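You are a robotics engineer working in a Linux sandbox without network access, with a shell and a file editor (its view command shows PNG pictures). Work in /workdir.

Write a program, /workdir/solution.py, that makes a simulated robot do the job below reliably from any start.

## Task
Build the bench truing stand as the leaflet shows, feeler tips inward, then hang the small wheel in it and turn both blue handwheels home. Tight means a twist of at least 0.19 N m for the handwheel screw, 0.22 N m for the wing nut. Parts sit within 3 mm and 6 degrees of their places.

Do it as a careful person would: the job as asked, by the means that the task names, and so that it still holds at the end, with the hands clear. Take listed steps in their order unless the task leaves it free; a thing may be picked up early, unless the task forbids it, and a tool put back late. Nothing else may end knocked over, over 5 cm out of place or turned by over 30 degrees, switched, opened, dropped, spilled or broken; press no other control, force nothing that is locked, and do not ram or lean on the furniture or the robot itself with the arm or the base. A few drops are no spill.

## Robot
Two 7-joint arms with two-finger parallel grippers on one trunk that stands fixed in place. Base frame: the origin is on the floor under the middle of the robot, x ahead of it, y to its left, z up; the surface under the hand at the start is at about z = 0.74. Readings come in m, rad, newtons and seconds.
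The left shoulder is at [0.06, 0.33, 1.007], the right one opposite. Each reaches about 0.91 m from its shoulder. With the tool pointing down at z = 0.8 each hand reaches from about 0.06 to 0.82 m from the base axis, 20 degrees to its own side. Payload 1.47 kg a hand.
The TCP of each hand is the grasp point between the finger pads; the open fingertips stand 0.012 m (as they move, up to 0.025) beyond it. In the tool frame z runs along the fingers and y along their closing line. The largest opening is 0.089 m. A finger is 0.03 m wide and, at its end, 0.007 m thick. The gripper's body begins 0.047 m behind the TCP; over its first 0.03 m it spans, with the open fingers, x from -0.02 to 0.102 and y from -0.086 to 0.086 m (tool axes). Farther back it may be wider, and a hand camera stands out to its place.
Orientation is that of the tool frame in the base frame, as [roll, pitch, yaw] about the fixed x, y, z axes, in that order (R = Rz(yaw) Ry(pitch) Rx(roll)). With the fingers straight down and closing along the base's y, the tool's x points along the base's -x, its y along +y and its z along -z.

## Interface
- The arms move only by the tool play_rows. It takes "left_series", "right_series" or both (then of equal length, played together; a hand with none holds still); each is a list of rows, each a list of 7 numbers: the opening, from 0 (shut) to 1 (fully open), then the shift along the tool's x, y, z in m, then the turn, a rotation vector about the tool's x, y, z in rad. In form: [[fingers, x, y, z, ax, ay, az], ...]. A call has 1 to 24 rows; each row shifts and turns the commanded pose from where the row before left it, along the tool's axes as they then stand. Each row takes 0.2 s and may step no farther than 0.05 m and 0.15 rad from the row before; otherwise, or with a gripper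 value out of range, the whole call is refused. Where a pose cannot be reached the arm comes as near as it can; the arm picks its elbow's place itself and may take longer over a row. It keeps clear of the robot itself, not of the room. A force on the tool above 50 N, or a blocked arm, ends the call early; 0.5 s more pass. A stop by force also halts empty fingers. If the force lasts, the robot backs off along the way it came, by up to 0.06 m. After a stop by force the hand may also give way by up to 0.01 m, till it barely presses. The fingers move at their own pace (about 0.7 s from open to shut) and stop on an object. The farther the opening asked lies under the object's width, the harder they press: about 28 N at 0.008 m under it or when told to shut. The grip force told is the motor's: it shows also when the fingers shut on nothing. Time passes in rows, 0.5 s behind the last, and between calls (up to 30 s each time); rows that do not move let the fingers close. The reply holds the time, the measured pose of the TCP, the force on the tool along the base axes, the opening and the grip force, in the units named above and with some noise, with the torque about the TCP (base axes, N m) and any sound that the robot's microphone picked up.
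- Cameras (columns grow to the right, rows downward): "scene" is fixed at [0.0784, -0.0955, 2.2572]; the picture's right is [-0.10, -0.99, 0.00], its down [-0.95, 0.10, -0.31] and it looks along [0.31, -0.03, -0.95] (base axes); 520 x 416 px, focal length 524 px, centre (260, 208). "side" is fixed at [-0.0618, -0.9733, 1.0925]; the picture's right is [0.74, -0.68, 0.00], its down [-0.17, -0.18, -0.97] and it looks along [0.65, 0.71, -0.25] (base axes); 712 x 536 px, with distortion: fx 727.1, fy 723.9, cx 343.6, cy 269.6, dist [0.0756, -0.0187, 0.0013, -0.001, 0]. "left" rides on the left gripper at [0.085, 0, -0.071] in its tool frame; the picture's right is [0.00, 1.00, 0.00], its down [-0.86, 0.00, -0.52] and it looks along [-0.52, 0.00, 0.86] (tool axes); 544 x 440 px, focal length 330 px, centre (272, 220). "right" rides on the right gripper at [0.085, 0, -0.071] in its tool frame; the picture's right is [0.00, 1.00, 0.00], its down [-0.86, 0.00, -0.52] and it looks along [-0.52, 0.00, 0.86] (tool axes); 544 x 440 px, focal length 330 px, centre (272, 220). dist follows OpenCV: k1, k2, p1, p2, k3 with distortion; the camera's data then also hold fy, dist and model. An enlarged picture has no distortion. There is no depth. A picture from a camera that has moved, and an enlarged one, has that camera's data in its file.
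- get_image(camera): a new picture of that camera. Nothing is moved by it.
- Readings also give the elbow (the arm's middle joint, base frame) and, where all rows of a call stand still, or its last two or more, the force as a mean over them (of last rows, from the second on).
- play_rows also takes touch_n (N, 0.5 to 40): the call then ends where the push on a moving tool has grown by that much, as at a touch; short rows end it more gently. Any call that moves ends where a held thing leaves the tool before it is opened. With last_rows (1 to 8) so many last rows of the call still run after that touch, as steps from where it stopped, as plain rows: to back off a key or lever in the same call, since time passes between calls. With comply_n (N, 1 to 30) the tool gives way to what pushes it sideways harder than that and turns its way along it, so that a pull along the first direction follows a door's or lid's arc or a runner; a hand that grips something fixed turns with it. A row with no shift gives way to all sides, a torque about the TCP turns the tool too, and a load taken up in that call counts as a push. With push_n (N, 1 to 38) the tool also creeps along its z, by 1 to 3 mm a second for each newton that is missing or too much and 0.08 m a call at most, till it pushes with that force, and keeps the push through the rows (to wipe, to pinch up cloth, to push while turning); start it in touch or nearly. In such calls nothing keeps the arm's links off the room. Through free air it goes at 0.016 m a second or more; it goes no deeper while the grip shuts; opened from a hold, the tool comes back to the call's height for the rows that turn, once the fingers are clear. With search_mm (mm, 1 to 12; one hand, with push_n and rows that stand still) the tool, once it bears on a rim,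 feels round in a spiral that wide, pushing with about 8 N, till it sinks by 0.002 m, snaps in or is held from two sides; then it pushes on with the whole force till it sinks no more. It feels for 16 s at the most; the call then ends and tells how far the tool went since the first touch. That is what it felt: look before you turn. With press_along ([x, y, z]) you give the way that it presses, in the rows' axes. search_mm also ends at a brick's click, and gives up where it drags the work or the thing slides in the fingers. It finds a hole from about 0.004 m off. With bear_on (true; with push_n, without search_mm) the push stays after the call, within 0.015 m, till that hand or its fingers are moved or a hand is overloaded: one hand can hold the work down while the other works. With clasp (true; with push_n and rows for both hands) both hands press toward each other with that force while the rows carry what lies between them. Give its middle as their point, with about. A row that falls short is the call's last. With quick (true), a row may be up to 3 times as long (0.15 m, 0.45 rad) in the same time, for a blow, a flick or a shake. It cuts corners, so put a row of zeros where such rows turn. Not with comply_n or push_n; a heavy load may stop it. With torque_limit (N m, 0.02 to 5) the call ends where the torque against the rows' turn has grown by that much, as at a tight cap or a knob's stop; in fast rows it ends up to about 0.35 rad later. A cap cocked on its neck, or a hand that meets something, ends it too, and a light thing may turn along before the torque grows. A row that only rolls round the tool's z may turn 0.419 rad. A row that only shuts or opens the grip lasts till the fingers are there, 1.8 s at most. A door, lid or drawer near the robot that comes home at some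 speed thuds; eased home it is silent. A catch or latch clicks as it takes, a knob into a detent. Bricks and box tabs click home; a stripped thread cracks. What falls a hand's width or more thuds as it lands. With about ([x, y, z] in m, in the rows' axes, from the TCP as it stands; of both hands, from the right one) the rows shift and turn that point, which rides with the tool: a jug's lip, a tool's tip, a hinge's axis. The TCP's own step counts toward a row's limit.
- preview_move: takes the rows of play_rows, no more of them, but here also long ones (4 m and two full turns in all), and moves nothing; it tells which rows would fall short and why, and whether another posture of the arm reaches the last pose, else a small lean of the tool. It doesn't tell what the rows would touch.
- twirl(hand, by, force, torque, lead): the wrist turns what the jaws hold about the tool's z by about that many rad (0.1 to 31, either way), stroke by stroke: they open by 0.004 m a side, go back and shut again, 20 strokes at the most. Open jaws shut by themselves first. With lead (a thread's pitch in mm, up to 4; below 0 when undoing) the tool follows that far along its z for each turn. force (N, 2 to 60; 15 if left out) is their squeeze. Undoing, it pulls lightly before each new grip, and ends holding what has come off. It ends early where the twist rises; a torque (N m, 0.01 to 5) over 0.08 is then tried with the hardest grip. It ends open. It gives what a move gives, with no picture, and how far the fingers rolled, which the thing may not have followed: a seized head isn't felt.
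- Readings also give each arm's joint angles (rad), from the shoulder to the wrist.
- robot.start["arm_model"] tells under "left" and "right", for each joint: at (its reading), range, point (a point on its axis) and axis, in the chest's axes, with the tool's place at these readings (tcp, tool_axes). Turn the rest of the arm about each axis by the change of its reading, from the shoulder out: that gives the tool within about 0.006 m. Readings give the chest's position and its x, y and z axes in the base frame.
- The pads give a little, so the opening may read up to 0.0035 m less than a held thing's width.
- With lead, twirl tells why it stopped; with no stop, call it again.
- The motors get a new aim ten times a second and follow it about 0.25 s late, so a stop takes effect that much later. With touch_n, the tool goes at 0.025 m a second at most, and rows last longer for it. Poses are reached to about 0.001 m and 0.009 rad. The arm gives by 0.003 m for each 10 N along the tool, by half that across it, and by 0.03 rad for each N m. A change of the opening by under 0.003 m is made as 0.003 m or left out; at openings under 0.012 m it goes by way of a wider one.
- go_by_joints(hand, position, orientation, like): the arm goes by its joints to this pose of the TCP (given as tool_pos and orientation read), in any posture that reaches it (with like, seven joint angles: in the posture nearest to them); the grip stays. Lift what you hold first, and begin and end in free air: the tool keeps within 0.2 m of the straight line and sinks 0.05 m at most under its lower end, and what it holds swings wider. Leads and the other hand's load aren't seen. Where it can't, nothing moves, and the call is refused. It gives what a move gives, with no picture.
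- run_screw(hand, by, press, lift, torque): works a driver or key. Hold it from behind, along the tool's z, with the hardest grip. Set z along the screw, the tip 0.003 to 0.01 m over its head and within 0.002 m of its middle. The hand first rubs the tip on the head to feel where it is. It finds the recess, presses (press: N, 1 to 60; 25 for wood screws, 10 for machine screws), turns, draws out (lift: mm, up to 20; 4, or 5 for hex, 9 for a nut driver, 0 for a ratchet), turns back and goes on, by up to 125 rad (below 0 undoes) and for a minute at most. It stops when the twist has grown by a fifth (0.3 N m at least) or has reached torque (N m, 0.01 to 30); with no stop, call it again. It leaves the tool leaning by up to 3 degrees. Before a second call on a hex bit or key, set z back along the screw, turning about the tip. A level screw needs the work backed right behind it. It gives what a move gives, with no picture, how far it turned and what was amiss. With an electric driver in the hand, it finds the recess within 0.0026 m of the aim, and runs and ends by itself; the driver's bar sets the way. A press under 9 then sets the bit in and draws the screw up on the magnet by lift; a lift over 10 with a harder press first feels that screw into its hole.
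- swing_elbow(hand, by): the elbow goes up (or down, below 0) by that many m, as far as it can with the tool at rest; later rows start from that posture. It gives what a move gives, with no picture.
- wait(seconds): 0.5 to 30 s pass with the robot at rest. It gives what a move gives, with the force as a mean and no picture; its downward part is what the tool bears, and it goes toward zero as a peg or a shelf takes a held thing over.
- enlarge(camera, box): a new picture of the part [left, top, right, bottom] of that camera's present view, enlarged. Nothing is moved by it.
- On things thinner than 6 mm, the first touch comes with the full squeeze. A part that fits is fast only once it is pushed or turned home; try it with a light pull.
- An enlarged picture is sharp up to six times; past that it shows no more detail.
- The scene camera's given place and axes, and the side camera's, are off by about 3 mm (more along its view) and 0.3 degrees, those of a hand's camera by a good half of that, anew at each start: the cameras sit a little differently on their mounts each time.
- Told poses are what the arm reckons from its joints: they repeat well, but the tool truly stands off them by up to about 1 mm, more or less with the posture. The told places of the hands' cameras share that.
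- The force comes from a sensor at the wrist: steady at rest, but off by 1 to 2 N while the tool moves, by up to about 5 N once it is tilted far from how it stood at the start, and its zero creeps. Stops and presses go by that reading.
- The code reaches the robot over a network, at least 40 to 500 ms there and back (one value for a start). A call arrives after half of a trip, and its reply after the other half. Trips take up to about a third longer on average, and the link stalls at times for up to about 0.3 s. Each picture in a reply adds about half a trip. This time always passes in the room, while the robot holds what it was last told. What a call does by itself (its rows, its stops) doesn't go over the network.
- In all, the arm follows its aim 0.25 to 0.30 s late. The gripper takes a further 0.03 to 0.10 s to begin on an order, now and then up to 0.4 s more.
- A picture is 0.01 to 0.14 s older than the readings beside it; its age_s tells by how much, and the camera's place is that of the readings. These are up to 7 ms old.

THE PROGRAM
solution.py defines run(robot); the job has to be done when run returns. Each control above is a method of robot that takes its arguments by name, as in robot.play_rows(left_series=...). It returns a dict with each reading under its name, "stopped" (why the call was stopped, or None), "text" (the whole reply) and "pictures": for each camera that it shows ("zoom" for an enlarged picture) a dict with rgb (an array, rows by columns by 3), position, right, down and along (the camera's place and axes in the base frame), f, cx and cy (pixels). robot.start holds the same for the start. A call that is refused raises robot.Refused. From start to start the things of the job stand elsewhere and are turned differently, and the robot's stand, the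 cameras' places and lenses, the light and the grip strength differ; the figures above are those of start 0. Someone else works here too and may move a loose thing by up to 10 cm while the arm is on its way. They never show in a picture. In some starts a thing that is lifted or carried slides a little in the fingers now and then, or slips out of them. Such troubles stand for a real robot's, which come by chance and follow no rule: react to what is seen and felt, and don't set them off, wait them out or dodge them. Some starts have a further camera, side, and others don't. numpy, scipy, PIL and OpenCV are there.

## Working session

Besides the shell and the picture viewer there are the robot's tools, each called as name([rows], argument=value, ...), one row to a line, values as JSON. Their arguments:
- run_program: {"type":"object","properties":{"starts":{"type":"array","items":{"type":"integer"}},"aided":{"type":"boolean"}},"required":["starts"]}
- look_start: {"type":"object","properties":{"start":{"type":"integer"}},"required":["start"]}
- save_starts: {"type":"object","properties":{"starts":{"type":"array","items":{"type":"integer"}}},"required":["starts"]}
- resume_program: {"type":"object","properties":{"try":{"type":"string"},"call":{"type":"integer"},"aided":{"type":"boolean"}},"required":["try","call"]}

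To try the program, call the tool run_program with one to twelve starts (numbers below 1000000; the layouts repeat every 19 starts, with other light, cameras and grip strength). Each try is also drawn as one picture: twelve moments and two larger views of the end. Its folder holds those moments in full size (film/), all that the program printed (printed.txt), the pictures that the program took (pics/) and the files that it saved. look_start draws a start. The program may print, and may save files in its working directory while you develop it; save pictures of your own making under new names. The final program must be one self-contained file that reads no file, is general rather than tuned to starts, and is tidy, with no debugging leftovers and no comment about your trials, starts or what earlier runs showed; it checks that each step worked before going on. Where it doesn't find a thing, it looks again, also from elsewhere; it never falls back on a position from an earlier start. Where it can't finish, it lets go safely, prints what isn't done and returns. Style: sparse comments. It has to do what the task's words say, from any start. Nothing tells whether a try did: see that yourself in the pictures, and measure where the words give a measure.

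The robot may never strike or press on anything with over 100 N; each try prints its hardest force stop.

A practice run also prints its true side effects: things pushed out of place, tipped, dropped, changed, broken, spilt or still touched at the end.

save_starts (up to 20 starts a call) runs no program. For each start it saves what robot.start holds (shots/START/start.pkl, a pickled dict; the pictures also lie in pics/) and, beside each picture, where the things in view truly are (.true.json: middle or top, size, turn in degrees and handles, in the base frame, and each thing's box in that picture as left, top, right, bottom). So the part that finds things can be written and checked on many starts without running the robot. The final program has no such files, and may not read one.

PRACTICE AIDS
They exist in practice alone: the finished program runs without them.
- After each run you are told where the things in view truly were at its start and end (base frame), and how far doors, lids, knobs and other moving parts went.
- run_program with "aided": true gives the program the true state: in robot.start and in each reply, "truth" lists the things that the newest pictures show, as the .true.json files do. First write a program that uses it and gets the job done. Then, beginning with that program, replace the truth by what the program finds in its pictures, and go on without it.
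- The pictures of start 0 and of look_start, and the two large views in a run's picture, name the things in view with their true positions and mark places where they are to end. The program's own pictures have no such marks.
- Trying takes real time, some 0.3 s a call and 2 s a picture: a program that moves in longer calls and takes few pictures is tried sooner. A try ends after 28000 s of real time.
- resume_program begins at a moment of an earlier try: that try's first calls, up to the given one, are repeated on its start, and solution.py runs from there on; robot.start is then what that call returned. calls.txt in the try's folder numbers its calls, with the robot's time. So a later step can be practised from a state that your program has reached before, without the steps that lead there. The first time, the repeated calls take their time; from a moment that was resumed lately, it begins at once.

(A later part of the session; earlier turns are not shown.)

```bash
cd /workdir && cat src/f_arm.py src/g_bench.py
```

```text
# ---------------------------------------------------------------- the arms

def link_hull(points):
    """Boxes round the forearm and the wrist."""
    a, b = points[:, [3, 5]], points[:, [5, 6]]
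    z = (b - a) / np.linalg.norm(b - a, axis=2, keepdims=True)
    x = np.cross(z, Z) + 1e-6
    x /= np.linalg.norm(x, axis=2, keepdims=True)
    hull = np.tile(np.eye(4), (len(points), 2, 1, 1))
    hull[:, :, :3] = np.stack([70 * x, 50 * np.cross(z, x), (b - a) / 2 + 40 * z, (a + b) / 2], 3)
    return hull


def aimed(eye, target, up):
    """The tool pose whose camera stands at `eye` and looks at `target`."""
    along = np.asarray(target, float) - eye
    return frame(eye, along, np.cross(along, up)) @ inv(MOUNT)


class Arm:
    def __init__(self, robot, side, readings):
        self.robot, self.side, self.readings = robot, side, readings
        chest = pose(1000 * np.array(readings['chest position']), np.array(readings['chest axes']).T)
        self.chain = Chain(readings['arm_model'][side], chest)
        self.lens, self.bias = robot.start['pictures'][side], np.zeros(3)
        self.bias = (camera_of(self.lens) - self.pose @ MOUNT)[:3, 3]
        self.aim, self.opening = self.pose, self.gap
        self.mount, self.white = MOUNT, np.ones(3)
        self.held, self.grip, self.width = None, np.eye(4), 0.0
        outward = np.sign(self.chain.shoulder[1])
        self.berth = frame((330, 500 * outward, 1110), -Z, (1, outward, 0))
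        self.parked = False

    def read(self, name):
        return np.array(self.readings[f'{self.side}_{name}'], float)

    @property
    def pose(self):
        R = Rotation.from_euler('xyz', self.read('orientation')).as_matrix()
        return pose(1000 * self.read('tool_pos') + self.bias, R)

    @property
    def gap(self):
        return 1000 * float(self.read('finger_gap'))

    @property
    def joints(self):
        return self.read('joint angles')

    @property
    def force(self):
        return self.read('wrist_force')

    @property
    def twist(self):
        return -float(self.read('moment') @ self.pose[:3, 2])

    @property
    def hull(self):
        points = self.chain.forward(self.joints[None])[2]
        return np.concatenate([self.pose @ hand_hull(self.gap), link_hull(points)[0]])

    def call(self, name, **arguments):
        try:
            reply = getattr(self.robot, name)(**arguments)
        except self.robot.Refused as refusal:
            raise Trouble(f'the robot refused a move ({refusal})')
        self.readings.update(reply)
        return reply

    def rows(self, path, gaps):
        steps = [inv(a) @ b for a, b in zip([self.aim, *path], path)]
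        return [[float(np.clip(g / WIDEST, 0, 1)), *(s[:3, 3] / 1000).tolist(), *rotvec(s).tolist()]
                for s, g in zip(steps, gaps)]

    def play(self, path, gap=None, **options):
        """One row for each pose; gives the reason if the arm stopped early."""
        gaps = np.broadcast_to(self.opening if gap is None else gap, len(path))
        for i in range(0, len(path), 24):
            part = path[i:i + 24]
            stopped = self.call('play_rows', **{self.side + '_series': self.rows(part, gaps[i:])}, **options)['stopped']
            self.opening = float(gaps[i + len(part) - 1])
            off, twist = apart(part[-1], self.pose)
            self.aim = self.pose if stopped or 'push_n' in options or off > 2 or twist > 0.03 else part[-1]
            self.check_hold()
            if stopped:
                return stopped
        return None

    def take(self, thing):
        self.held, self.grip, self.width = thing, inv(self.pose) @ thing.pose, self.gap

    def check_hold(self):
        thing = self.held
        if thing and self.opening < self.width - 1 and self.gap < 0.65 * self.opening + 0.35 * self.width:
            self.held = None
            if thing.seat is None:
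                thing.pose, thing.known = self.pose @ self.grip, False
            raise Slipped(f'the {thing.kind.name} has left the fingers')

    def line(self, goal, pace=30.0, spin=0.14, start=None):
        start = self.aim if start is None else start
        off, twist = apart(start, goal)
        n = int(max(off / pace, 1.05 * twist / spin)) + 1
        return list(glide(start, goal, np.arange(1, n + 1) / n))

    def move(self, goal, pace=30.0, gap=None):
        self.follow(self.line(goal, pace), gap)

    def follow(self, path, gap=None):
        """A long way is played in two calls, so that its drift is taken out before the end."""
        for part in (path[:-3], path[-3:]) if len(path) > 6 and apart(self.aim, path[-1])[0] > 150 else (path,):
            stopped = self.play(part, gap)
            if stopped or apart(self.pose, part[-1])[0] > 15:
                raise Trouble(f'the {self.side} arm did not arrive ({stopped})')

    def touch(self, goal, force=3.0, pace=2.0):
        """Creeps toward the goal; tells whether it met something, twice at the same place."""
        for attempt in range(5):
            before = self.pose
            if not self.play(self.line(goal, pace, 0.03), touch_n=force):
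                return False
            if attempt and apart(before, self.pose)[0] < 0.6:
                break
        return True

    def feel(self, along, force=6.0, width=2.5):
        """Feels round for a hole and presses into it."""
        self.play([self.aim] * 2, push_n=force, search_mm=width, press_along=(along @ self.aim[:3, :3]).tolist())

    def wiggle(self, along, point, swing, force=4.0):
        """Presses while it turns to and fro round that line."""
        path = [turned(self.aim, along * swing * np.sin(a), point) for a in np.linspace(0, 2 * PI, 17)[1:]]
        self.play(path, push_n=force, press_along=(along @ self.aim[:3, :3]).tolist())

    def roll(self, by, step=0.4, lead=0.0, **options):
        """Turns about the tool's z, following a thread of that lead; gives how far it came and why it stopped."""
        start, angles = self.aim, np.linspace(0, by, int(abs(by) / step) + 2)[1:]
        stopped = self.play([start @ turn(Z, a) @ shift(z=lead * a / (2 * PI)) for a in angles], **options)
        return by / 2 + wrap(rotvec(inv(start) @ self.pose)[2] - by / 2), stopped

    def holds_back(self, along):
        """Tells by a light pull whether the held thing is fast."""
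        start = self.pose
        return self.touch(moved(self.aim, 4 * along), 2.5, 0.7) and apart(start, self.pose)[0] < 2.5

    def set_gap(self, gap):
        self.play([self.aim], gap)

    def settle(self, goal, within=0.4):
        """Goes to the goal and takes out what the joints lag behind."""
        for _ in range(3):
            off, twist = apart(self.pose, goal)
            if off < within and twist < 0.006:
                break
            self.aim = self.pose
            self.move(goal, 10)

    def clearance(self, tools, gap, fixed, load=(), points=None):
        """The room left round the hand and what it carries, for each tool pose."""
        hull = np.concatenate([hand_hull(gap), load]) if len(load) else hand_hull(gap)
        moving = tools[:, None] @ hull
        if points is not None:
            moving = np.concatenate([moving, link_hull(points)], 1)
        return room(moving, fixed).min(1)

    def reaches(self, path):
        few = [path[i] for i in np.unique(np.linspace(0, len(path) - 1, 12).round().astype(int))]
        rows = self.rows(few, [self.opening] * len(few))
        try:
            return 'fall short' not in self.robot.preview_move(**{self.side + '_series': rows})['text']
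        except self.robot.Refused:
            return False

    def exits(self, T, room_at):
        """Short lists of poses that lead away from T: upward, toward the shoulder, or toward the bench's edge."""
        inward = unit((self.chain.shoulder - T[:3, 3]) * (1, 1, 0))
        exits = [[h * Z] for h in (45, 90, 140, 200, 270, 350)] + [[-100 * X, h * Z - 100 * X] for h in (150, 280)]
        exits += [[h * Z, (h + 0.6 * d) * Z + d * inward] for h in (45, 110, 200) for d in (90, 180)]
        exits += [[-d * T[:3, 2], h * Z - d * T[:3, 2]] for d in (50,) for h in (120, 250) if T[2, 2] > -0.9]
        last = np.array([moved(T, e[-1]) for e in exits])
        good = np.isfinite(self.chain.solve(last)[1]) & (room_at(last) > 8) & (last[:, 2, 3] < 1300)
        return [[], *([moved(T, d) for d in e] for e, ok in zip(exits, good) if ok)]

    def route(self, goal, fixed, gap, strict):
        """Free paths to the goal, the best first; if `strict`, only those that end in the arm's usual posture."""
        def room_at(tools, points=None):
            return self.clearance(tools, gap, fixed, self.grip @ self.held.kind.hull if self.held else (), points)

        ends = np.array([self.aim, goal])
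        Q = self.chain.solve(glide(*ends, np.linspace(0, 1, 15)))[0]
        laps = round((Q[-1, 6] - np.unwrap([self.joints[6], *Q[:, 6]])[-1]) / (2 * PI)) * strict
        given, legs = room_at(ends) - 1.0, {}

        def leg(A, B):
            key = A.tobytes() + B.tobytes()
            if key not in legs:
                off, twist = apart(A, B)
                extra = laps * (twist > 1e-3)
                n = int(max(off / 8, (twist + 2 * PI * abs(extra)) / 0.07)) + 1
                path = glide(A, B, np.arange(1, n + 1) / n, extra)
                far = np.linalg.norm((path[:, None, :3, 3] - ends[:, :3, 3]) * (1, 1, 0.15), axis=2)
                legs[key] = path, (given + 0.15 * np.maximum(far - 20, 0)).min(1), room_at(path)
            return legs[key]

        ways = [[self.aim, *a, *b[::-1], goal] for a, b in itertools.product(*(self.exits(T, room_at) for T in ends))]
        ways.sort(key=lambda way: sum(apart(A, B)[0] + 20 for A, B in zip(way, way[1:])))
        tracked = 0
        for wanted, way in itertools.product((20.0, 8.0, 4.0), ways):
            pairs = sorted(zip(way, way[1:]), key=lambda pair: apart(*pair)[0])
            if all(np.all(leg(*pair)[2] >= np.minimum(wanted, leg(*pair)[1])) for pair in pairs) and tracked < 60:
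                parts = [leg(A, B) for A, B in zip(way, way[1:])]
                path, need = (np.concatenate([part[k] for part in parts]) for k in (0, 1))
                joints, tracked = self.chain.track(self.joints, path), tracked + 1
                if len(joints) == len(path) and not (strict and np.abs(joints[-1] - Q[-1])[[2, 4, 6]].max() > 1.5):
                    free = room_at(path, self.chain.forward(joints)[2])
                    if np.all(free >= np.minimum(wanted, need)):
                        yield path, free, np.cumsum([len(part[0]) for part in parts]) - 1

    def pass_to(self, goal, fixed, gap, strict):
        """Goes round the fixed boxes to the goal, slower where they are near; tells whether it found a way."""
        for path, free, corners in itertools.islice(self.route(goal, fixed, max(gap, self.gap), strict), 6):
            pace = np.clip(12 + free, 14, 36 if self.held else 44)
            rows, last = [], self.aim
            for i, T in enumerate(path[:-1]):
                off, twist = apart(last, path[i + 1])
                if off > pace[i] or twist > 0.14 or i in corners:
                    rows.append(T)
                    last = T
            if self.reaches([*rows, goal]):
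                self.follow([*rows, goal], gap)
                return True
        return False

    def unwind(self, fixed):
        """Withdraws in any posture, and there goes back to the usual one."""
        for back, up in itertools.product((0, 60), (40, 100)):
            high = pose(self.berth[:3, 3] + (back, 0, up), self.aim[:3, :3])
            if max(apart(self.aim, high)) < 1 or self.pass_to(high, fixed, self.opening, False):
                self.call('go_by_joints', hand=self.side, position=(self.berth[:3, 3] / 1000).tolist(),
                          orientation=Rotation.from_matrix(self.berth[:3, :3]).as_euler('xyz').tolist(),
                          like=self.chain.solve(self.berth[None])[0][0].tolist())
                self.aim = self.pose
                return

    def travel(self, goal, fixed, gap=None):
        if max(apart(self.aim, goal)) < 0.01:
            return
        gap = self.opening if gap is None else gap
        if np.all(np.less(apart(self.aim, goal), (40, 0.3))) and self.pass_to(goal, fixed, gap, False):
            return
        if abs(self.joints[2]) > 0.45:
            self.call('swing_elbow', hand=self.side, by=0.3)
            note('elbow', self.joints)
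        if not self.pass_to(goal, fixed, gap, True):
            note('unwind', self.joints)
            self.unwind(fixed)
            if not self.pass_to(goal, fixed, gap, True) and not self.pass_to(goal, fixed, gap, False):
                raise Trouble(f'the {self.side} arm finds no free way')

    def picture(self):
        return self.robot.get_image(camera=self.side)['pictures'][self.side]

    def view(self, picture, gap=None):
        return View(picture, self.side, self.mount, self.white, self.gap if gap is None else gap)

    def look(self, point=None, span=0.0):
        """A picture; with a point, enlarged so that it shows about `span` round it."""
        if point is None:
            return self.view(self.picture())
        q, lens = apply(inv(self.pose @ self.mount), point), self.lens
        size, scale = np.array(lens['rgb'].shape[1::-1]), lens['f'] / max(q[2], 1)
        half = size / 2 * np.clip(2 * span * scale / size[1], 1 / 6, 1)
        middle = np.clip((lens['cx'], lens['cy']) + scale * q[:2], half, size - half)
        part = np.r_[middle - half, middle + half].round().astype(int).tolist()
        return self.view(self.robot.enlarge(camera=self.side, box=part)['pictures']['zoom'])
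# ---------------------------------------------------------------- what is on the bench

class Thing:
    """`seat` is its pose on the base once it is mounted, `home` where it was first seen."""

    def __init__(self, kind, T):
        self.kind, self.pose, self.home, self.seat, self.known = kind, T, T, None, True

    @property
    def middle(self):
        return apply(self.pose, self.kind.shape.middle)


class Bench:
    """The things that have been seen, and how they are found in pictures."""

    def __init__(self):
        self.things, self.back = [], 720.0

    def all(self, kind):
        return [t for t in self.things if t.kind is kind]

    def loose(self, kind):
        return [t for t in self.all(kind) if t.seat is None]

    @property
    def base(self):
        return self.all(BASE)[0]

    def move_stand(self, T):
        self.base.pose = T
        for thing in self.things:
            if thing.seat is not None:
                thing.pose = T @ thing.seat

    def shapes(self, *but):
        return [(t.kind.shape, t.pose) for t in self.things if t.known and t not in but]

    def hull(self, *but):
        """Boxes round the things, the bench top, and the unseen space behind the bench."""
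        return np.concatenate([*(t.pose @ t.kind.hull for t in self.things if t.known and t not in but),
                               [block(150, 1500, -1500, 1500, 0, TABLE), block(self.back, 1500, -1500, 1500, 0, 2500)]])

    def ground(self, p, *but):
        """The height of the highest level face under a point."""
        boxes = self.hull(*but)
        tops = boxes[:, 2, 3] + np.abs(boxes[:, 2, :3]).sum(1)
        local = np.linalg.solve(boxes[:, :3, :3], (np.c_[np.tile(p[:2], (len(boxes), 1)), boxes[:, 2, 3]]
                                                   - boxes[:, :3, 3])[..., None])[..., 0]
        wide = np.linalg.norm(boxes[:, :2, :3], axis=1)
        under = (np.abs(local).max(1) < 1) & (tops < p[2]) & (np.sort(wide, 1)[:, 1] > 8)
        return tops[under].max(initial=TABLE)

    def rested(self, kind, T, *but):
        """The rest that is nearest to this pose, if one is near."""
        middle, best = apply(T, kind.shape.middle), (1.0, None)
        floors = TABLE, self.ground(np.r_[middle[:2], apply(T, kind.shape.corners)[:, 2].min() + 5], *but)
        for rest, twin, floor in itertools.product(kind.rests, kind.twins, floors):
            up = (T @ twin)[:3, :3] @ rest[2, :3]
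            rise = floor + apply(rest, kind.shape.middle)[2] - middle[2]
            misfit = np.hypot(angle(up, Z) / 0.2, rise / 6)
            if misfit < best[0]:
                best = misfit, moved(turned(T, unit(np.cross(up, Z)) * angle(up, Z), middle), rise * Z)
        return best[1]

    def refine(self, kind, T, views, *but, first=4.0):
        """Fits a guess to the pictures, lying flat on its support if they allow that."""
        middle, others = apply(T, kind.shape.middle), self.shapes(*but)
        views = [v for v in views if v.shows(middle, -0.6 * kind.shape.radius)]
        tilt, reaches, best = min(0.2, 4 / kind.shape.radius), np.geomspace(first, 0.7, 5), []
        for spread in (10, 10, 0.1, 0.002, 0.002, 0.3), (10, 10, 3, tilt, tilt, 0.3), (5, 5, 0.1, 0.002, 0.002, 0.2):
            flat = spread[2] < 1
            guess = self.rested(kind, T, *but) if flat else T
            if guess is not None and (flat or kind.grips or not best):
                T, support = fit_kind(kind, [guess], views, spread, others, reaches[2 * bool(best):])
                best.append((support + 0.08 * flat, support, T))
        return max(best, key=lambda c: c[0])[1:]

    def seeds(self, kind, views, free, height):
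        """Places worth a closer search, each with the views that show most of it."""
        patches = sorted(((share, p, v) for v, view in enumerate(views)
                          for share, p in blobs(kind, view, free[v], TABLE + height)), key=lambda c: -c[0])
        groups = []
        for _, p, v in patches:
            if 180 < p[0] < 950 and all(norm(p - base.middle) < 700 for base in self.all(BASE)):
                near = [g for g in groups if norm(g[0][0] - p) < 0.7 * kind.shape.radius + 8]
                if near:
                    near[0].append((p, v))
                else:
                    groups.append([(p, v)])
        return [seed for group in groups for seed in group[:2]]

    def search(self, kind, views, *but, count=1, around=None, span=None, rests=None, yaws=None, least=0.35):
        """Poses at which the pictures show things of this kind, apart from the known ones; the clearest first."""
        rests, radius = rests or kind.rests, kind.shape.radius
        free = [open_part(view, self.shapes(*but), kind.shape.colour) for view in views]
        if around is None:
            seeds = self.seeds(kind, views, free, apply(rests[0], kind.shape.core)[2])
        else:
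            seeds = [(around, v) for v, view in enumerate(views) if view.shows(around, -0.5 * span)]
        guesses, tried, found, best = [], [], [], []
        span = span or 0.7 * radius + 6

        def floor(p):
            return self.ground(np.r_[p[:2], TABLE + 35], *but) if kind.grips else TABLE

        for p, v in seeds:
            near = p + span * np.array(list(itertools.product(np.linspace(-1, 1, 7), np.linspace(-1, 1, 7), [0])))
            levels = {round(floor(q)) for q in near}
            for z in levels:
                swept = sweep(kind, views[v], free[v], np.r_[p[:2], z], rests, span, yaws, count + 1)
                guesses += [(score, T) for score, T in swept if abs(floor(apply(T, kind.centre)) - z) < 7]
        for _, T in sorted(guesses, key=lambda c: -c[0]):
            if len(tried) < 3 + 3 * count and not any(kind.alike(T, U, 0.15 * radius + 2, 0.2) for U in tried):
                tried.append(T)
                found.append(self.refine(kind, T, views, *but, first=max(4, radius / 12)))
        for support, T in sorted(found, key=lambda c: -c[0]):
            if len(best) < count and not any(kind.alike(T, U, 0.9 * radius, 4) for U in best):
                support, T = max((support, T), self.refine(kind, T, views, *but, first=max(3, radius / 15)),
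                                 key=lambda c: c[0])
                best += [T] * int(support > least)
        return best

    def add(self, kind, views, **how):
        missing = KIT[kind] - len(self.all(kind))
        for T in self.search(kind, views, count=missing, **how) if missing else ():
            self.things.append(Thing(kind, T))
            self.place(self.things[-1], T)

    def place(self, thing, T):
        """Notes where a thing has been found, and so where that is which lies on it or under it."""
        kind, before = thing.kind, thing.pose
        if kind is BASE:
            self.move_stand(T)
        if kind is TRAY:
            for other in self.loose(WASHER) + self.loose(FEELER):
                if np.all(np.abs(apply(inv(before), other.home[:3, 3])[:2]) < (110, 57)):
                    other.pose = T @ inv(before) @ other.pose if apart(other.pose, other.home)[0] < 5 else other.pose
                    other.home = T @ inv(before) @ other.home
        if kind in HOLDERS and abs(T[2, 2]) < 0.1 and abs(T[2, 3] - TABLE - kind.rests[0][2, 3]) < 3:
            self.things = [t for t in self.things
                           if t.kind is not HOLDERS[kind] or norm((t.pose - thing.home)[:2, 3]) > 20]
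            self.things.append(Thing(HOLDERS[kind], level(*T[:2, 3], TABLE, yaw_of(T[:3, 2]))))
            thing.home = T
        thing.pose, thing.known = T, True

    def find_back(self, views):
        """The bench's back edge: the first long line across the pictures behind the farthest thing."""
        least = max([t.pose[0, 3] + (185 if t.kind is LEAFLET else 55) for t in self.things] + [720])
        xs, ys = least + np.arange(-16, 120, 2.0), np.arange(-600, 500, 5.0)
        points, steps = np.dstack([*np.meshgrid(xs, ys), np.full((len(ys), len(xs)), TABLE)]), []
        for view in views:
            uv = view.project(points)
            shown = (view.inside(uv, 2) * sample(open_part(view, self.shapes(), 'paper'), uv) > 0.9).all(1)
            light = np.log(sample(view.image, uv)[shown].sum(2) + 20)
            steps += list(np.abs(light[:, 3:] - light[:, :-3]))
        lines = np.flatnonzero(np.median(steps, 0) > 0.08) if len(steps) > 30 else []
        self.back = max(least, xs[lines[0]]) if len(lines) else least

    def find_large(self, views):
        self.add(BASE, views)
        for base in self.all(BASE):
            self.add(LEAFLET, views, around=base.middle + 140 * X, span=90, yaws=rad(np.arange(-12, 13, 3)))
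        for kind in TRAY, BAR, UPRIGHT:
            self.add(kind, views, rests=kind.rests[:1])

    def look_over(self, tray, views):
        """Finds the feelers in the tray's cups and the washers on its pegs."""
        def redness(T):
            return max(share_of('red', view, apply(T, np.outer((35, 45, 55), Z))) for view in views)

        def vacant(T):
            return all(norm((t.pose - T)[:2, 3]) > 15 for t in self.all(FEELER) + self.all(WASHER))

        cups = [level(x, y, 10, PI) for x, y in CUPS]
        tray.pose = max(tray.pose @ spins(2), key=lambda T: sum(redness(T @ cup) for cup in cups))
        self.things += [Thing(FEELER, T) for T in tray.pose @ cups if redness(T) > 0.6 and vacant(T)]
        pegs = [T for T in (tray.pose @ shift(x, y, 18) for x, y in PEGS) if vacant(T)]
        fits = sorted((self.refine(WASHER, T, views) for T in pegs), key=lambda c: -c[0])
        note('pegs', np.array([c[0] for c in fits]))
        self.things += [Thing(WASHER, T) for support, T in fits[:KIT[WASHER] - len(self.all(WASHER))] if support > 0.45]

    def find_rest(self, views):
        for tray in self.all(TRAY):
            self.look_over(tray, views)
        for kind in UPRIGHT, WHEEL, SCREW, FEELER:
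            self.add(kind, views, rests=kind.rests[:1])
        self.add(NUT, views, rests=NUT.rests[:4])
```

```bash
cd /workdir && cat src/h_plan.py; sed -n 1,215p src/i_job.py
```

```text
# ---------------------------------------------------------------- choosing grips

HOVER = 48.0


class Stance:
    """A way to hold a thing somewhere: the tool's pose, and the direction in which the open hand leaves it."""

    def __init__(self, arm, grip, tool, back):
        self.arm, self.grip, self.tool, self.back = arm, grip, tool, back

    @property
    def hover(self):
        return moved(self.tool, HOVER * self.back)


def displaced(tools, d):
    tools = tools.copy()
    tools[:, :3, 3] += d
    return tools


def rate(arm, tools, hulls, fixed, way):
    """The cost of each tool pose, from which the hand also has to go by `way`, and the better way to back off."""
    cost, back = np.full(len(tools), np.inf), -tools[:, :3, 2]
    wrist = tools[:, :3, 3] + 247 * back

    def free(*offsets):
        return np.min([room(displaced(tools[i], d)[:, None] @ hulls[i], fixed, 15.0).min(1) for d in offsets], 0)

    i = np.flatnonzero((wrist[:, 2] > TABLE + 60) & (np.linalg.norm(wrist - arm.chain.shoulder, axis=1) < 780))
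    i = i[free(0) > 0.2]
    Q, strain, points = arm.chain.solve(tools[i])
    strain += 2 * ramp(np.abs(Q[:, 6]), 1.9, 2.8) + np.where(room(link_hull(points), fixed, 15.0).min(1) > 4, 0, np.inf)
    cost[i] = 2 * strain + 1 - back[i, 2]
    i = i[np.isfinite(strain) & (np.abs(Q[:, 6]) < arm.chain.limits[6, 1] - 0.2)]
    cost[np.setdiff1d(np.arange(len(tools)), i)] = np.inf
    along, above = (free(*(3 * Z + s * HOVER * d for s in (0.25, 0.6, 1))) for d in (back[i], Z))
    back[i[above > along + 3]] = Z
    least = np.minimum(np.maximum(along, above), free(3 * Z + way / 2, 3 * Z + way))
    cost[i] += np.where(least > 1, 4 * ramp(least, 12, 1) ** 2 + 3 * ramp(free(3 * Z), 3, 0.5), np.inf)
    for d in HOVER * back[i], way:
        cost[i] += arm.chain.solve(displaced(tools[i], d))[1]
    return cost, back


class Options:
    """For each of some poses of a thing and each grip in `use`, the best stance of one arm and its cost."""

    def __init__(self, arm, kind, poses, fixed, way, use=True, sway=0.0, grips=None):
        self.arm, self.grips = arm, grips or kind.grips
        tilts = sway * np.array((0, -0.7, 0.7, -1, 1) if sway else (0,))
        held = np.array([[turned(g.pose, t * g.pose[:3, 1], kind.centre) @ inv(g.pose) for g in self.grips]
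                         for t in tilts])
        placed = (np.array(poses)[:, None] @ kind.turns)[:, :, None, None] @ held
        low = (placed[..., 2, :3] @ kind.shape.corners.T).min(-1) + placed[..., 2, 3]
        placed[..., 2, 3] += low[:, :, :1] - low
        self.tools = (placed @ np.array([g.pose for g in self.grips])).reshape(len(poses), -1, len(self.grips), 4, 4)
        hulls = np.array([hand_hull(g.width + g.slack) for g in self.grips])
        self.all, self.back = np.full(self.tools.shape[:3], np.inf), np.zeros((*self.tools.shape[:3], 3))
        n, k, g = np.nonzero(np.broadcast_to(use, self.all.shape) & (self.tools[..., 2, 2] < 0.1))
        cost, self.back[n, k, g] = rate(arm, self.tools[n, k, g], hulls[g], fixed, way)
        self.all[n, k, g] = cost + 3 * np.abs(tilts)[k % len(tilts)] + np.array([g.cost / 2 for g in self.grips])[g]

    @property
    def cost(self):
        return self.all.min(1)

    def stance(self, n, g):
        k = self.all[n, :, g].argmin()
        return Stance(self.arm, self.grips[g], self.tools[n, k, g], self.back[n, k, g])


class Spin:
    """The best strokes by which an arm can turn a thing home from the pose T."""

    def __init__(self, arm, kind, T, fixed):
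        self.arm, self.grips, grip = arm, kind.grips, kind.grips[0]
        tools = T @ grip.pose @ np.array(spins(36))
        Q, strain, points = arm.chain.solve(tools)
        free = np.min([arm.clearance(tools @ shift(z=z), grip.width + grip.slack, fixed, points=points)
                       for z in (-20, 0, kind.thread.travel)], 0)
        best = np.inf, 0, 0
        for steps in kind.thread.strokes:
            swept = (np.arange(36)[:, None] + np.arange(-1, steps + 2)) % 36
            roll, least = np.abs(np.unwrap(Q[swept, 6])).max(1), free[swept].min(1)
            cost = 2 * strain + ramp(roll, 1.8, 3) + 4 * ramp(least, 12, 1) ** 2 + 40 / steps - 2
            cost[(roll > arm.chain.limits[6, 1] - 0.05) | (least < 0.5)] = np.inf
            best = min(best, (cost.min(), cost.argmin(), steps))
        self.tool, self.stroke, self.least = tools[best[1]], best[2] * PI / 18, best[0]
        self.cost = np.array([[self.least if g.mounts else np.inf for g in kind.grips]])

    def stance(self, _=0, g=0):
        return Stance(self.arm, self.grips[g], self.tool, -self.tool[:3, 2])


def rest_places(bench, thing):
    """Poses in which the thing can be set down for another grip."""
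    kind, B, fixed = thing.kind, bench.base.pose, bench.hull(thing)
    places = [thing.home] if kind.stored else []
    if kind is WASHER:
        places += [bar.pose @ shift(x, 80, 21.3) for bar in bench.all(BAR) for x in (-35, 35)]
    spots = [(s * u, v, 20) for s in (-1, 1) for u, v in ((70, -75), (150, -75), (110, -20), (160, -10))]
    for spot, rest, yaw in itertools.product(spots, kind.parks, np.arange(12) * PI / 6):
        places.append(B @ level(*spot, yaw) @ rest)
    roomy = room(displaced(np.array(places or [B]), 12 * Z)[:, None] @ kind.hull, fixed).min(1) > 6
    return [T for T, ok in zip(places, roomy) if ok]


def plan(arms, bench, thing, ends):
    """The next carry toward the cheapest end: how to take the thing, and where to rest it if it cannot go there yet.

    `ends` holds the cost of finishing with each arm and grip.
    """
    kind, fixed, lift = thing.kind, bench.hull(thing), thing.kind.lift * Z
    takes = [Options(arm, kind, [kind.plain(thing.pose)], fixed, lift) for arm in arms]
    start, onward = np.array([o.cost[0] for o in takes]), ends
    best = np.isfinite(start) & (start <= np.sort(start, None)[:12].max())
    plain, places = np.array([g.cost < 0.5 for g in kind.grips]), rest_places(bench, thing)
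    for rests in range(2 * bool(places)):
        if (start + onward).min() < 8 + 12 * rests:
            break
        picks = [Options(arm, kind, places, fixed, lift, np.isfinite(c)).cost + c for arm, c in zip(arms, onward)]
        worth = np.min(picks, (0, 2)) + 5
        if not np.isfinite(worth).any():
            break
        useful = [T for T, w in zip(places, worth) if np.isfinite(w)]
        puts = [Options(arm, kind, useful, fixed, lift, b | plain, kind.sway) for arm, b in zip(arms, best)]
        through = np.array([o.cost for o in puts]) + worth[np.isfinite(worth), None]
        onward = np.minimum(ends, through.min(1))
    a, g = np.unravel_index((start + onward).argmin(), start.shape)
    if not np.isfinite(start[a, g] + onward[a, g]):
        return None
    if onward[a, g] == ends[a, g]:
        return takes[a].stance(0, g), None, None
    n = through[a, :, g].argmin()
    return takes[a].stance(0, g), puts[a].stance(n, g), useful[n]
# ---------------------------------------------------------------- looking round

UNSEEN = np.array([block(150, 1200, -1200, 1200, 0, 970), block(560, 1200, -1200, 1200, 0, 1020),
                   block(720, 1200, -1200, 1200, 0, 2000)])
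ROUNDS = [[((400, -500), (400, -480)), ((470, 30), (490, 0)), ((520, 270), (580, 290)), ((410, 420), (410, 390)),
           ((540, -200), (600, -240)), ((420, -270), (400, -290)), ((560, -450), (620, -460))],
          [((480, -580), (520, -480)), ((450, -100), (480, -260)), ((560, -320), (700, -330)),
           ((450, 160), (480, 330)), ((520, 520), (580, 440))]]


class Scouting:
    """Moves the arms about the bench and finds things with their cameras."""

    def __init__(self, robot):
        readings = dict(robot.start)
        self.arms = [Arm(robot, side, readings) for side in ('left', 'right')]
        self.bench = Bench()

    def other(self, arm):
        return self.arms[arm is self.arms[0]]

    def obstacles(self, arm):
        return np.concatenate([self.bench.hull(*(a.held for a in self.arms)), self.other(arm).hull])

    def park(self, arm):
        if not arm.parked:
            arm.travel(arm.berth, self.obstacles(arm))
            arm.parked = True

    def go(self, arm, goal, gap=None):
        self.park(self.other(arm))
        arm.parked = False
        arm.travel(goal, self.obstacles(arm), gap)

    def overview(self, stations):
        """Pictures of the bench from high above, each with the arm that took it."""
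        pictures = []
        for eye, target in stations:
            arm, eye = self.arms[eye[1] < 0], np.r_[eye, 1200.0]
            arm = self.other(arm) if arm.held else arm
            goal = aimed(eye, (*target, TABLE), eye - arm.chain.shoulder)
            try:
                if self.bench.all(BASE) and self.bench.all(LEAFLET):
                    self.go(arm, goal, WIDEST)
                else:
                    arm.travel(goal, np.concatenate([UNSEEN, self.other(arm).hull]), WIDEST)
            except Trouble:
                continue
            pictures.append((arm, arm.picture()))
        return pictures

    def seat_cameras(self, views):
        mounts = adjust(self.bench.things, views, {arm.side: MOUNT for arm in self.arms})
        for arm in self.arms:
            arm.mount = mounts[arm.side]

    def take_stock(self):
        bench, pictures = self.bench, [(arm, arm.lens) for arm in self.arms]
        for stations in ROUNDS:
            pictures += self.overview(stations)
            for arm in self.arms:
                arm.white, arm.mount = white_of([p for a, p in pictures if a is arm]), MOUNT
            views = [arm.view(p) for arm, p in pictures]
            self.seat_cameras(views)
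            bench.find_large(views)
            views = [arm.view(p) for arm, p in pictures]
            self.seat_cameras(views)
            bench.find_rest(views)
            bench.find_back(views)
            missing = [kind.name for kind, count in KIT.items() if len(bench.all(kind)) < count]
            note('stock', missing, bench.back, [(t.kind.name[:3], *t.middle.round().astype(int).tolist()) for t in bench.things])
            if not missing:
                return
        if not bench.all(BASE):
            raise Trouble('the base is nowhere to be seen')

    def spy(self, point, radius):
        """Views of the surroundings of a point, from one side after another."""
        point = np.r_[point[:2], TABLE + 10]
        for aside in (-50, 0), (10, 110), (10, -110), (-170, 0):
            for rise, arm in itertools.product((0, 90, 180), sorted(self.arms, key=lambda a: norm(a.chain.shoulder - point))):
                eye = point + (*aside, min(270 + 1.6 * radius, 450) + rise)
                goal = aimed(eye, point, eye - arm.chain.shoulder)[None]
                if not arm.held and np.isfinite(arm.chain.solve(goal)[1][0]) and arm.clearance(goal, WIDEST, self.bench.hull())[0] > 25:
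                    try:
                        self.go(arm, goal[0], WIDEST)
                    except Trouble:
                        continue
                    yield arm.look(point, 125 + radius)
                    break

    def relocate(self, arm, thing):
        """Looks closely at where the thing should be; tells whether it is there."""
        kind, bench = thing.kind, self.bench
        view = arm.look(thing.middle, kind.shape.radius + 12)
        support, T = bench.refine(kind, in_phase(kind, thing.pose, [view], bench.shapes(thing)), [view], thing)
        note('relocate', kind.name, support, (kind.nearest(T, thing.pose) - thing.pose)[:3, 3], np.degrees(apart(kind.nearest(T, thing.pose), thing.pose)[1]),
             show=(view, [(kind.shape, T)]))
        if support < 0.4:
            found = bench.search(kind, [view], thing, around=thing.middle, span=kind.shape.radius, least=0.3)
            if not found:
                return False
            support, T = bench.refine(kind, in_phase(kind, found[0], [view], bench.shapes(thing)), [view], thing)
            note('searched', support, (T - thing.pose)[:3, 3], show=(view, [(kind.shape, T)]))
            if support < 0.4:
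                return False
            if kind is FEELER and T[2, 2] > 0.9:
                T = min((T @ spin for spin in spins(4)), key=lambda U: apart(U, thing.pose)[1])
        thing.pose = T if kind.round else kind.nearest(T, thing.pose)
        return True

    def review(self, stations):
        """Looks over the bench again, and searches for whatever is no longer where it was."""
        bench, views = self.bench, [arm.view(p) for arm, p in self.overview(stations)]
        for thing in [t for t in bench.things if t.seat is None and t.kind in KIT and t.kind is not LEAFLET]:
            kind = thing.kind
            if thing in [arm.held for arm in self.arms] or thing.known and kind.shape.radius < 38:
                continue
            support = bench.refine(kind, thing.pose, views, thing)[0] if thing.known else 0.0
            if support < 0.35:
                found = bench.search(kind, views, thing, least=max(support + 0.1, 0.55 if kind is WASHER else 0.35))
                note('review', kind.name, support, [apply(T, kind.shape.middle).round() for T in found])
                if found:
                    bench.place(thing, found[0])

    def seek(self, thing):
        """Finds a thing that is not where it was thought to be."""
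        kind, bench, last, views = thing.kind, self.bench, thing.middle, []
        thing.known = False
        for view in self.spy(last, kind.shape.radius):
            views.append(view)
            found = (kind is not WASHER and bench.search(kind, views, thing, least=0.42)
                     or bench.search(kind, views[-1:], thing, around=last, span=130, least=0.55 if kind is WASHER else 0.42))
            note('seek', kind.name, last.round(), [(apply(T, kind.shape.middle).round(), T[2, :3]) for T in found], show=(view, [(kind.shape, T) for T in found]))
            if found:
                return bench.place(thing, found[0])
        for stations in ROUNDS:
            self.review(stations)
            if thing.known:
                return None
        raise Trouble(f'the {kind.name} is nowhere to be seen')


# ---------------------------------------------------------------- handling

class Handling(Scouting):
    """Takes things and sets them down."""

    def pick(self, thing, take):
        """Takes the thing and lifts it; False if it turns out to lie otherwise than planned for."""
        arm, grip, kind, before = take.arm, take.grip, thing.kind, thing.kind.plain(thing.pose)
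        self.go(arm, take.hover, grip.width + grip.slack)
        thing.known = self.relocate(arm, thing)
        after = kind.nearest(kind.plain(thing.pose), before)
        tool, fixed = after @ inv(before) @ take.tool, self.bench.hull(thing)
        if not thing.known or not kind.alike(after, before, 8, 0.2) or arm.clearance(tool[None], arm.opening, fixed)[0] < 0:
            return False
        arm.move(moved(tool, (grip.depth + 6) * take.back), 15)
        arm.settle(arm.aim, 0.6)
        if arm.touch(tool, 4) and apart(arm.pose, tool)[0] > 2:
            note('blocked', (arm.pose - tool)[:3, 3])
            arm.move(take.hover, 15)
            return False
        arm.settle(tool)
        arm.set_gap(max(grip.width - 10, 0))
        note('gripped', kind.name, arm.gap, (arm.pose - tool)[:3, 3], arm.force)
        held = -min(4, 0.7 * grip.width) < arm.gap - grip.width < 2.5
        if held and kind is FEELER and not self.see_tip(arm, thing):
            thing.pose, held = thing.pose @ turn(Z, PI), False
        if not held:
            arm.set_gap(grip.width + grip.slack)
            arm.move(take.hover, 15)
            return False
        arm.take(thing)
        arm.grip[1, 3] = inv(grip.pose)[1, 3]
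        arm.move(moved(arm.aim, kind.lift * Z), 10)
        return True

    def see_tip(self, arm, thing):
        """Tells by its red face whether the gripped feeler's tip points as thought."""
        view = arm.look(apply(thing.pose, 50 * Z), 30)
        side = np.sign(apply(inv(thing.pose), view.eye)[0])
        red = share_of('red', view, apply(thing.pose, [(side * 4.8, y, 61) for y in (-1, 0, 1)]))
        note('tip', side, red, show=(view, [(FEELER.shape, thing.pose)]))
        return (red > 0.5) != (side > 0)

    def see_held(self, arm, view):
        """Sees how the held thing sits in the fingers; it may have slid or swung."""
        thing, others, kind = arm.held, self.bench.shapes(arm.held), arm.held.kind
        T = in_phase(kind, view.tool @ arm.grip, [view], others)
        slips = [np.eye(4), *(shift(x, 0, z) for x, z in ((0, 5), (0, 10), (5, 0), (-5, 0))), *(turn(Y, a) for a in (-0.3, -0.15, 0.15, 0.3))]
        T, support = fit_kind(kind, [view.tool @ slip @ inv(view.tool) @ T for slip in slips], [view],
                              (1.5, 0.5, 1.0, 0.015, 0.04, 0.015), others, (3, 2, 1.2, 0.8, 0.5, 0.4), view.tool)
        change = inv(view.tool) @ kind.nearest(T, view.tool @ arm.grip) @ inv(arm.grip)
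        note('held', support, change[:3, 3], np.degrees(rotvec(change)))
        arm.grip, thing.pose = change @ arm.grip, T

    def see_stand(self, view, point):
        """Fits the base and what is mounted on it to a close view; gives how well they fit."""
        bench = self.bench
        parts = [(BASE.shape, np.eye(4))] + [(t.kind.shape, t.seat) for t in bench.things if t.seat is not None]
        B = level(*bench.base.pose[:2, 3], TABLE, yaw_of(bench.base.pose[:3, 0]))
        others = bench.shapes(bench.base, *(t for t in bench.things if t.seat is not None))
        T, support = fit(parts, B, [view], (2, 2, 0.7, 0.001, 0.001, 0.004), others, (3, 2, 1.2, 0.8, 0.5, 0.4),
                         pose(point))
        note('stand', support, apply(T @ inv(B), point) - point, np.degrees(rotvec(T @ inv(B)))[2])
        bench.move_stand(T)
        return support

    def release(self, stance):
        arm, thing = stance.arm, stance.arm.held
        thing.pose, arm.held = arm.pose @ arm.grip, None
        arm.set_gap(stance.grip.width + stance.grip.slack)
        arm.move(moved(arm.aim, HOVER * stance.back), 12)
```

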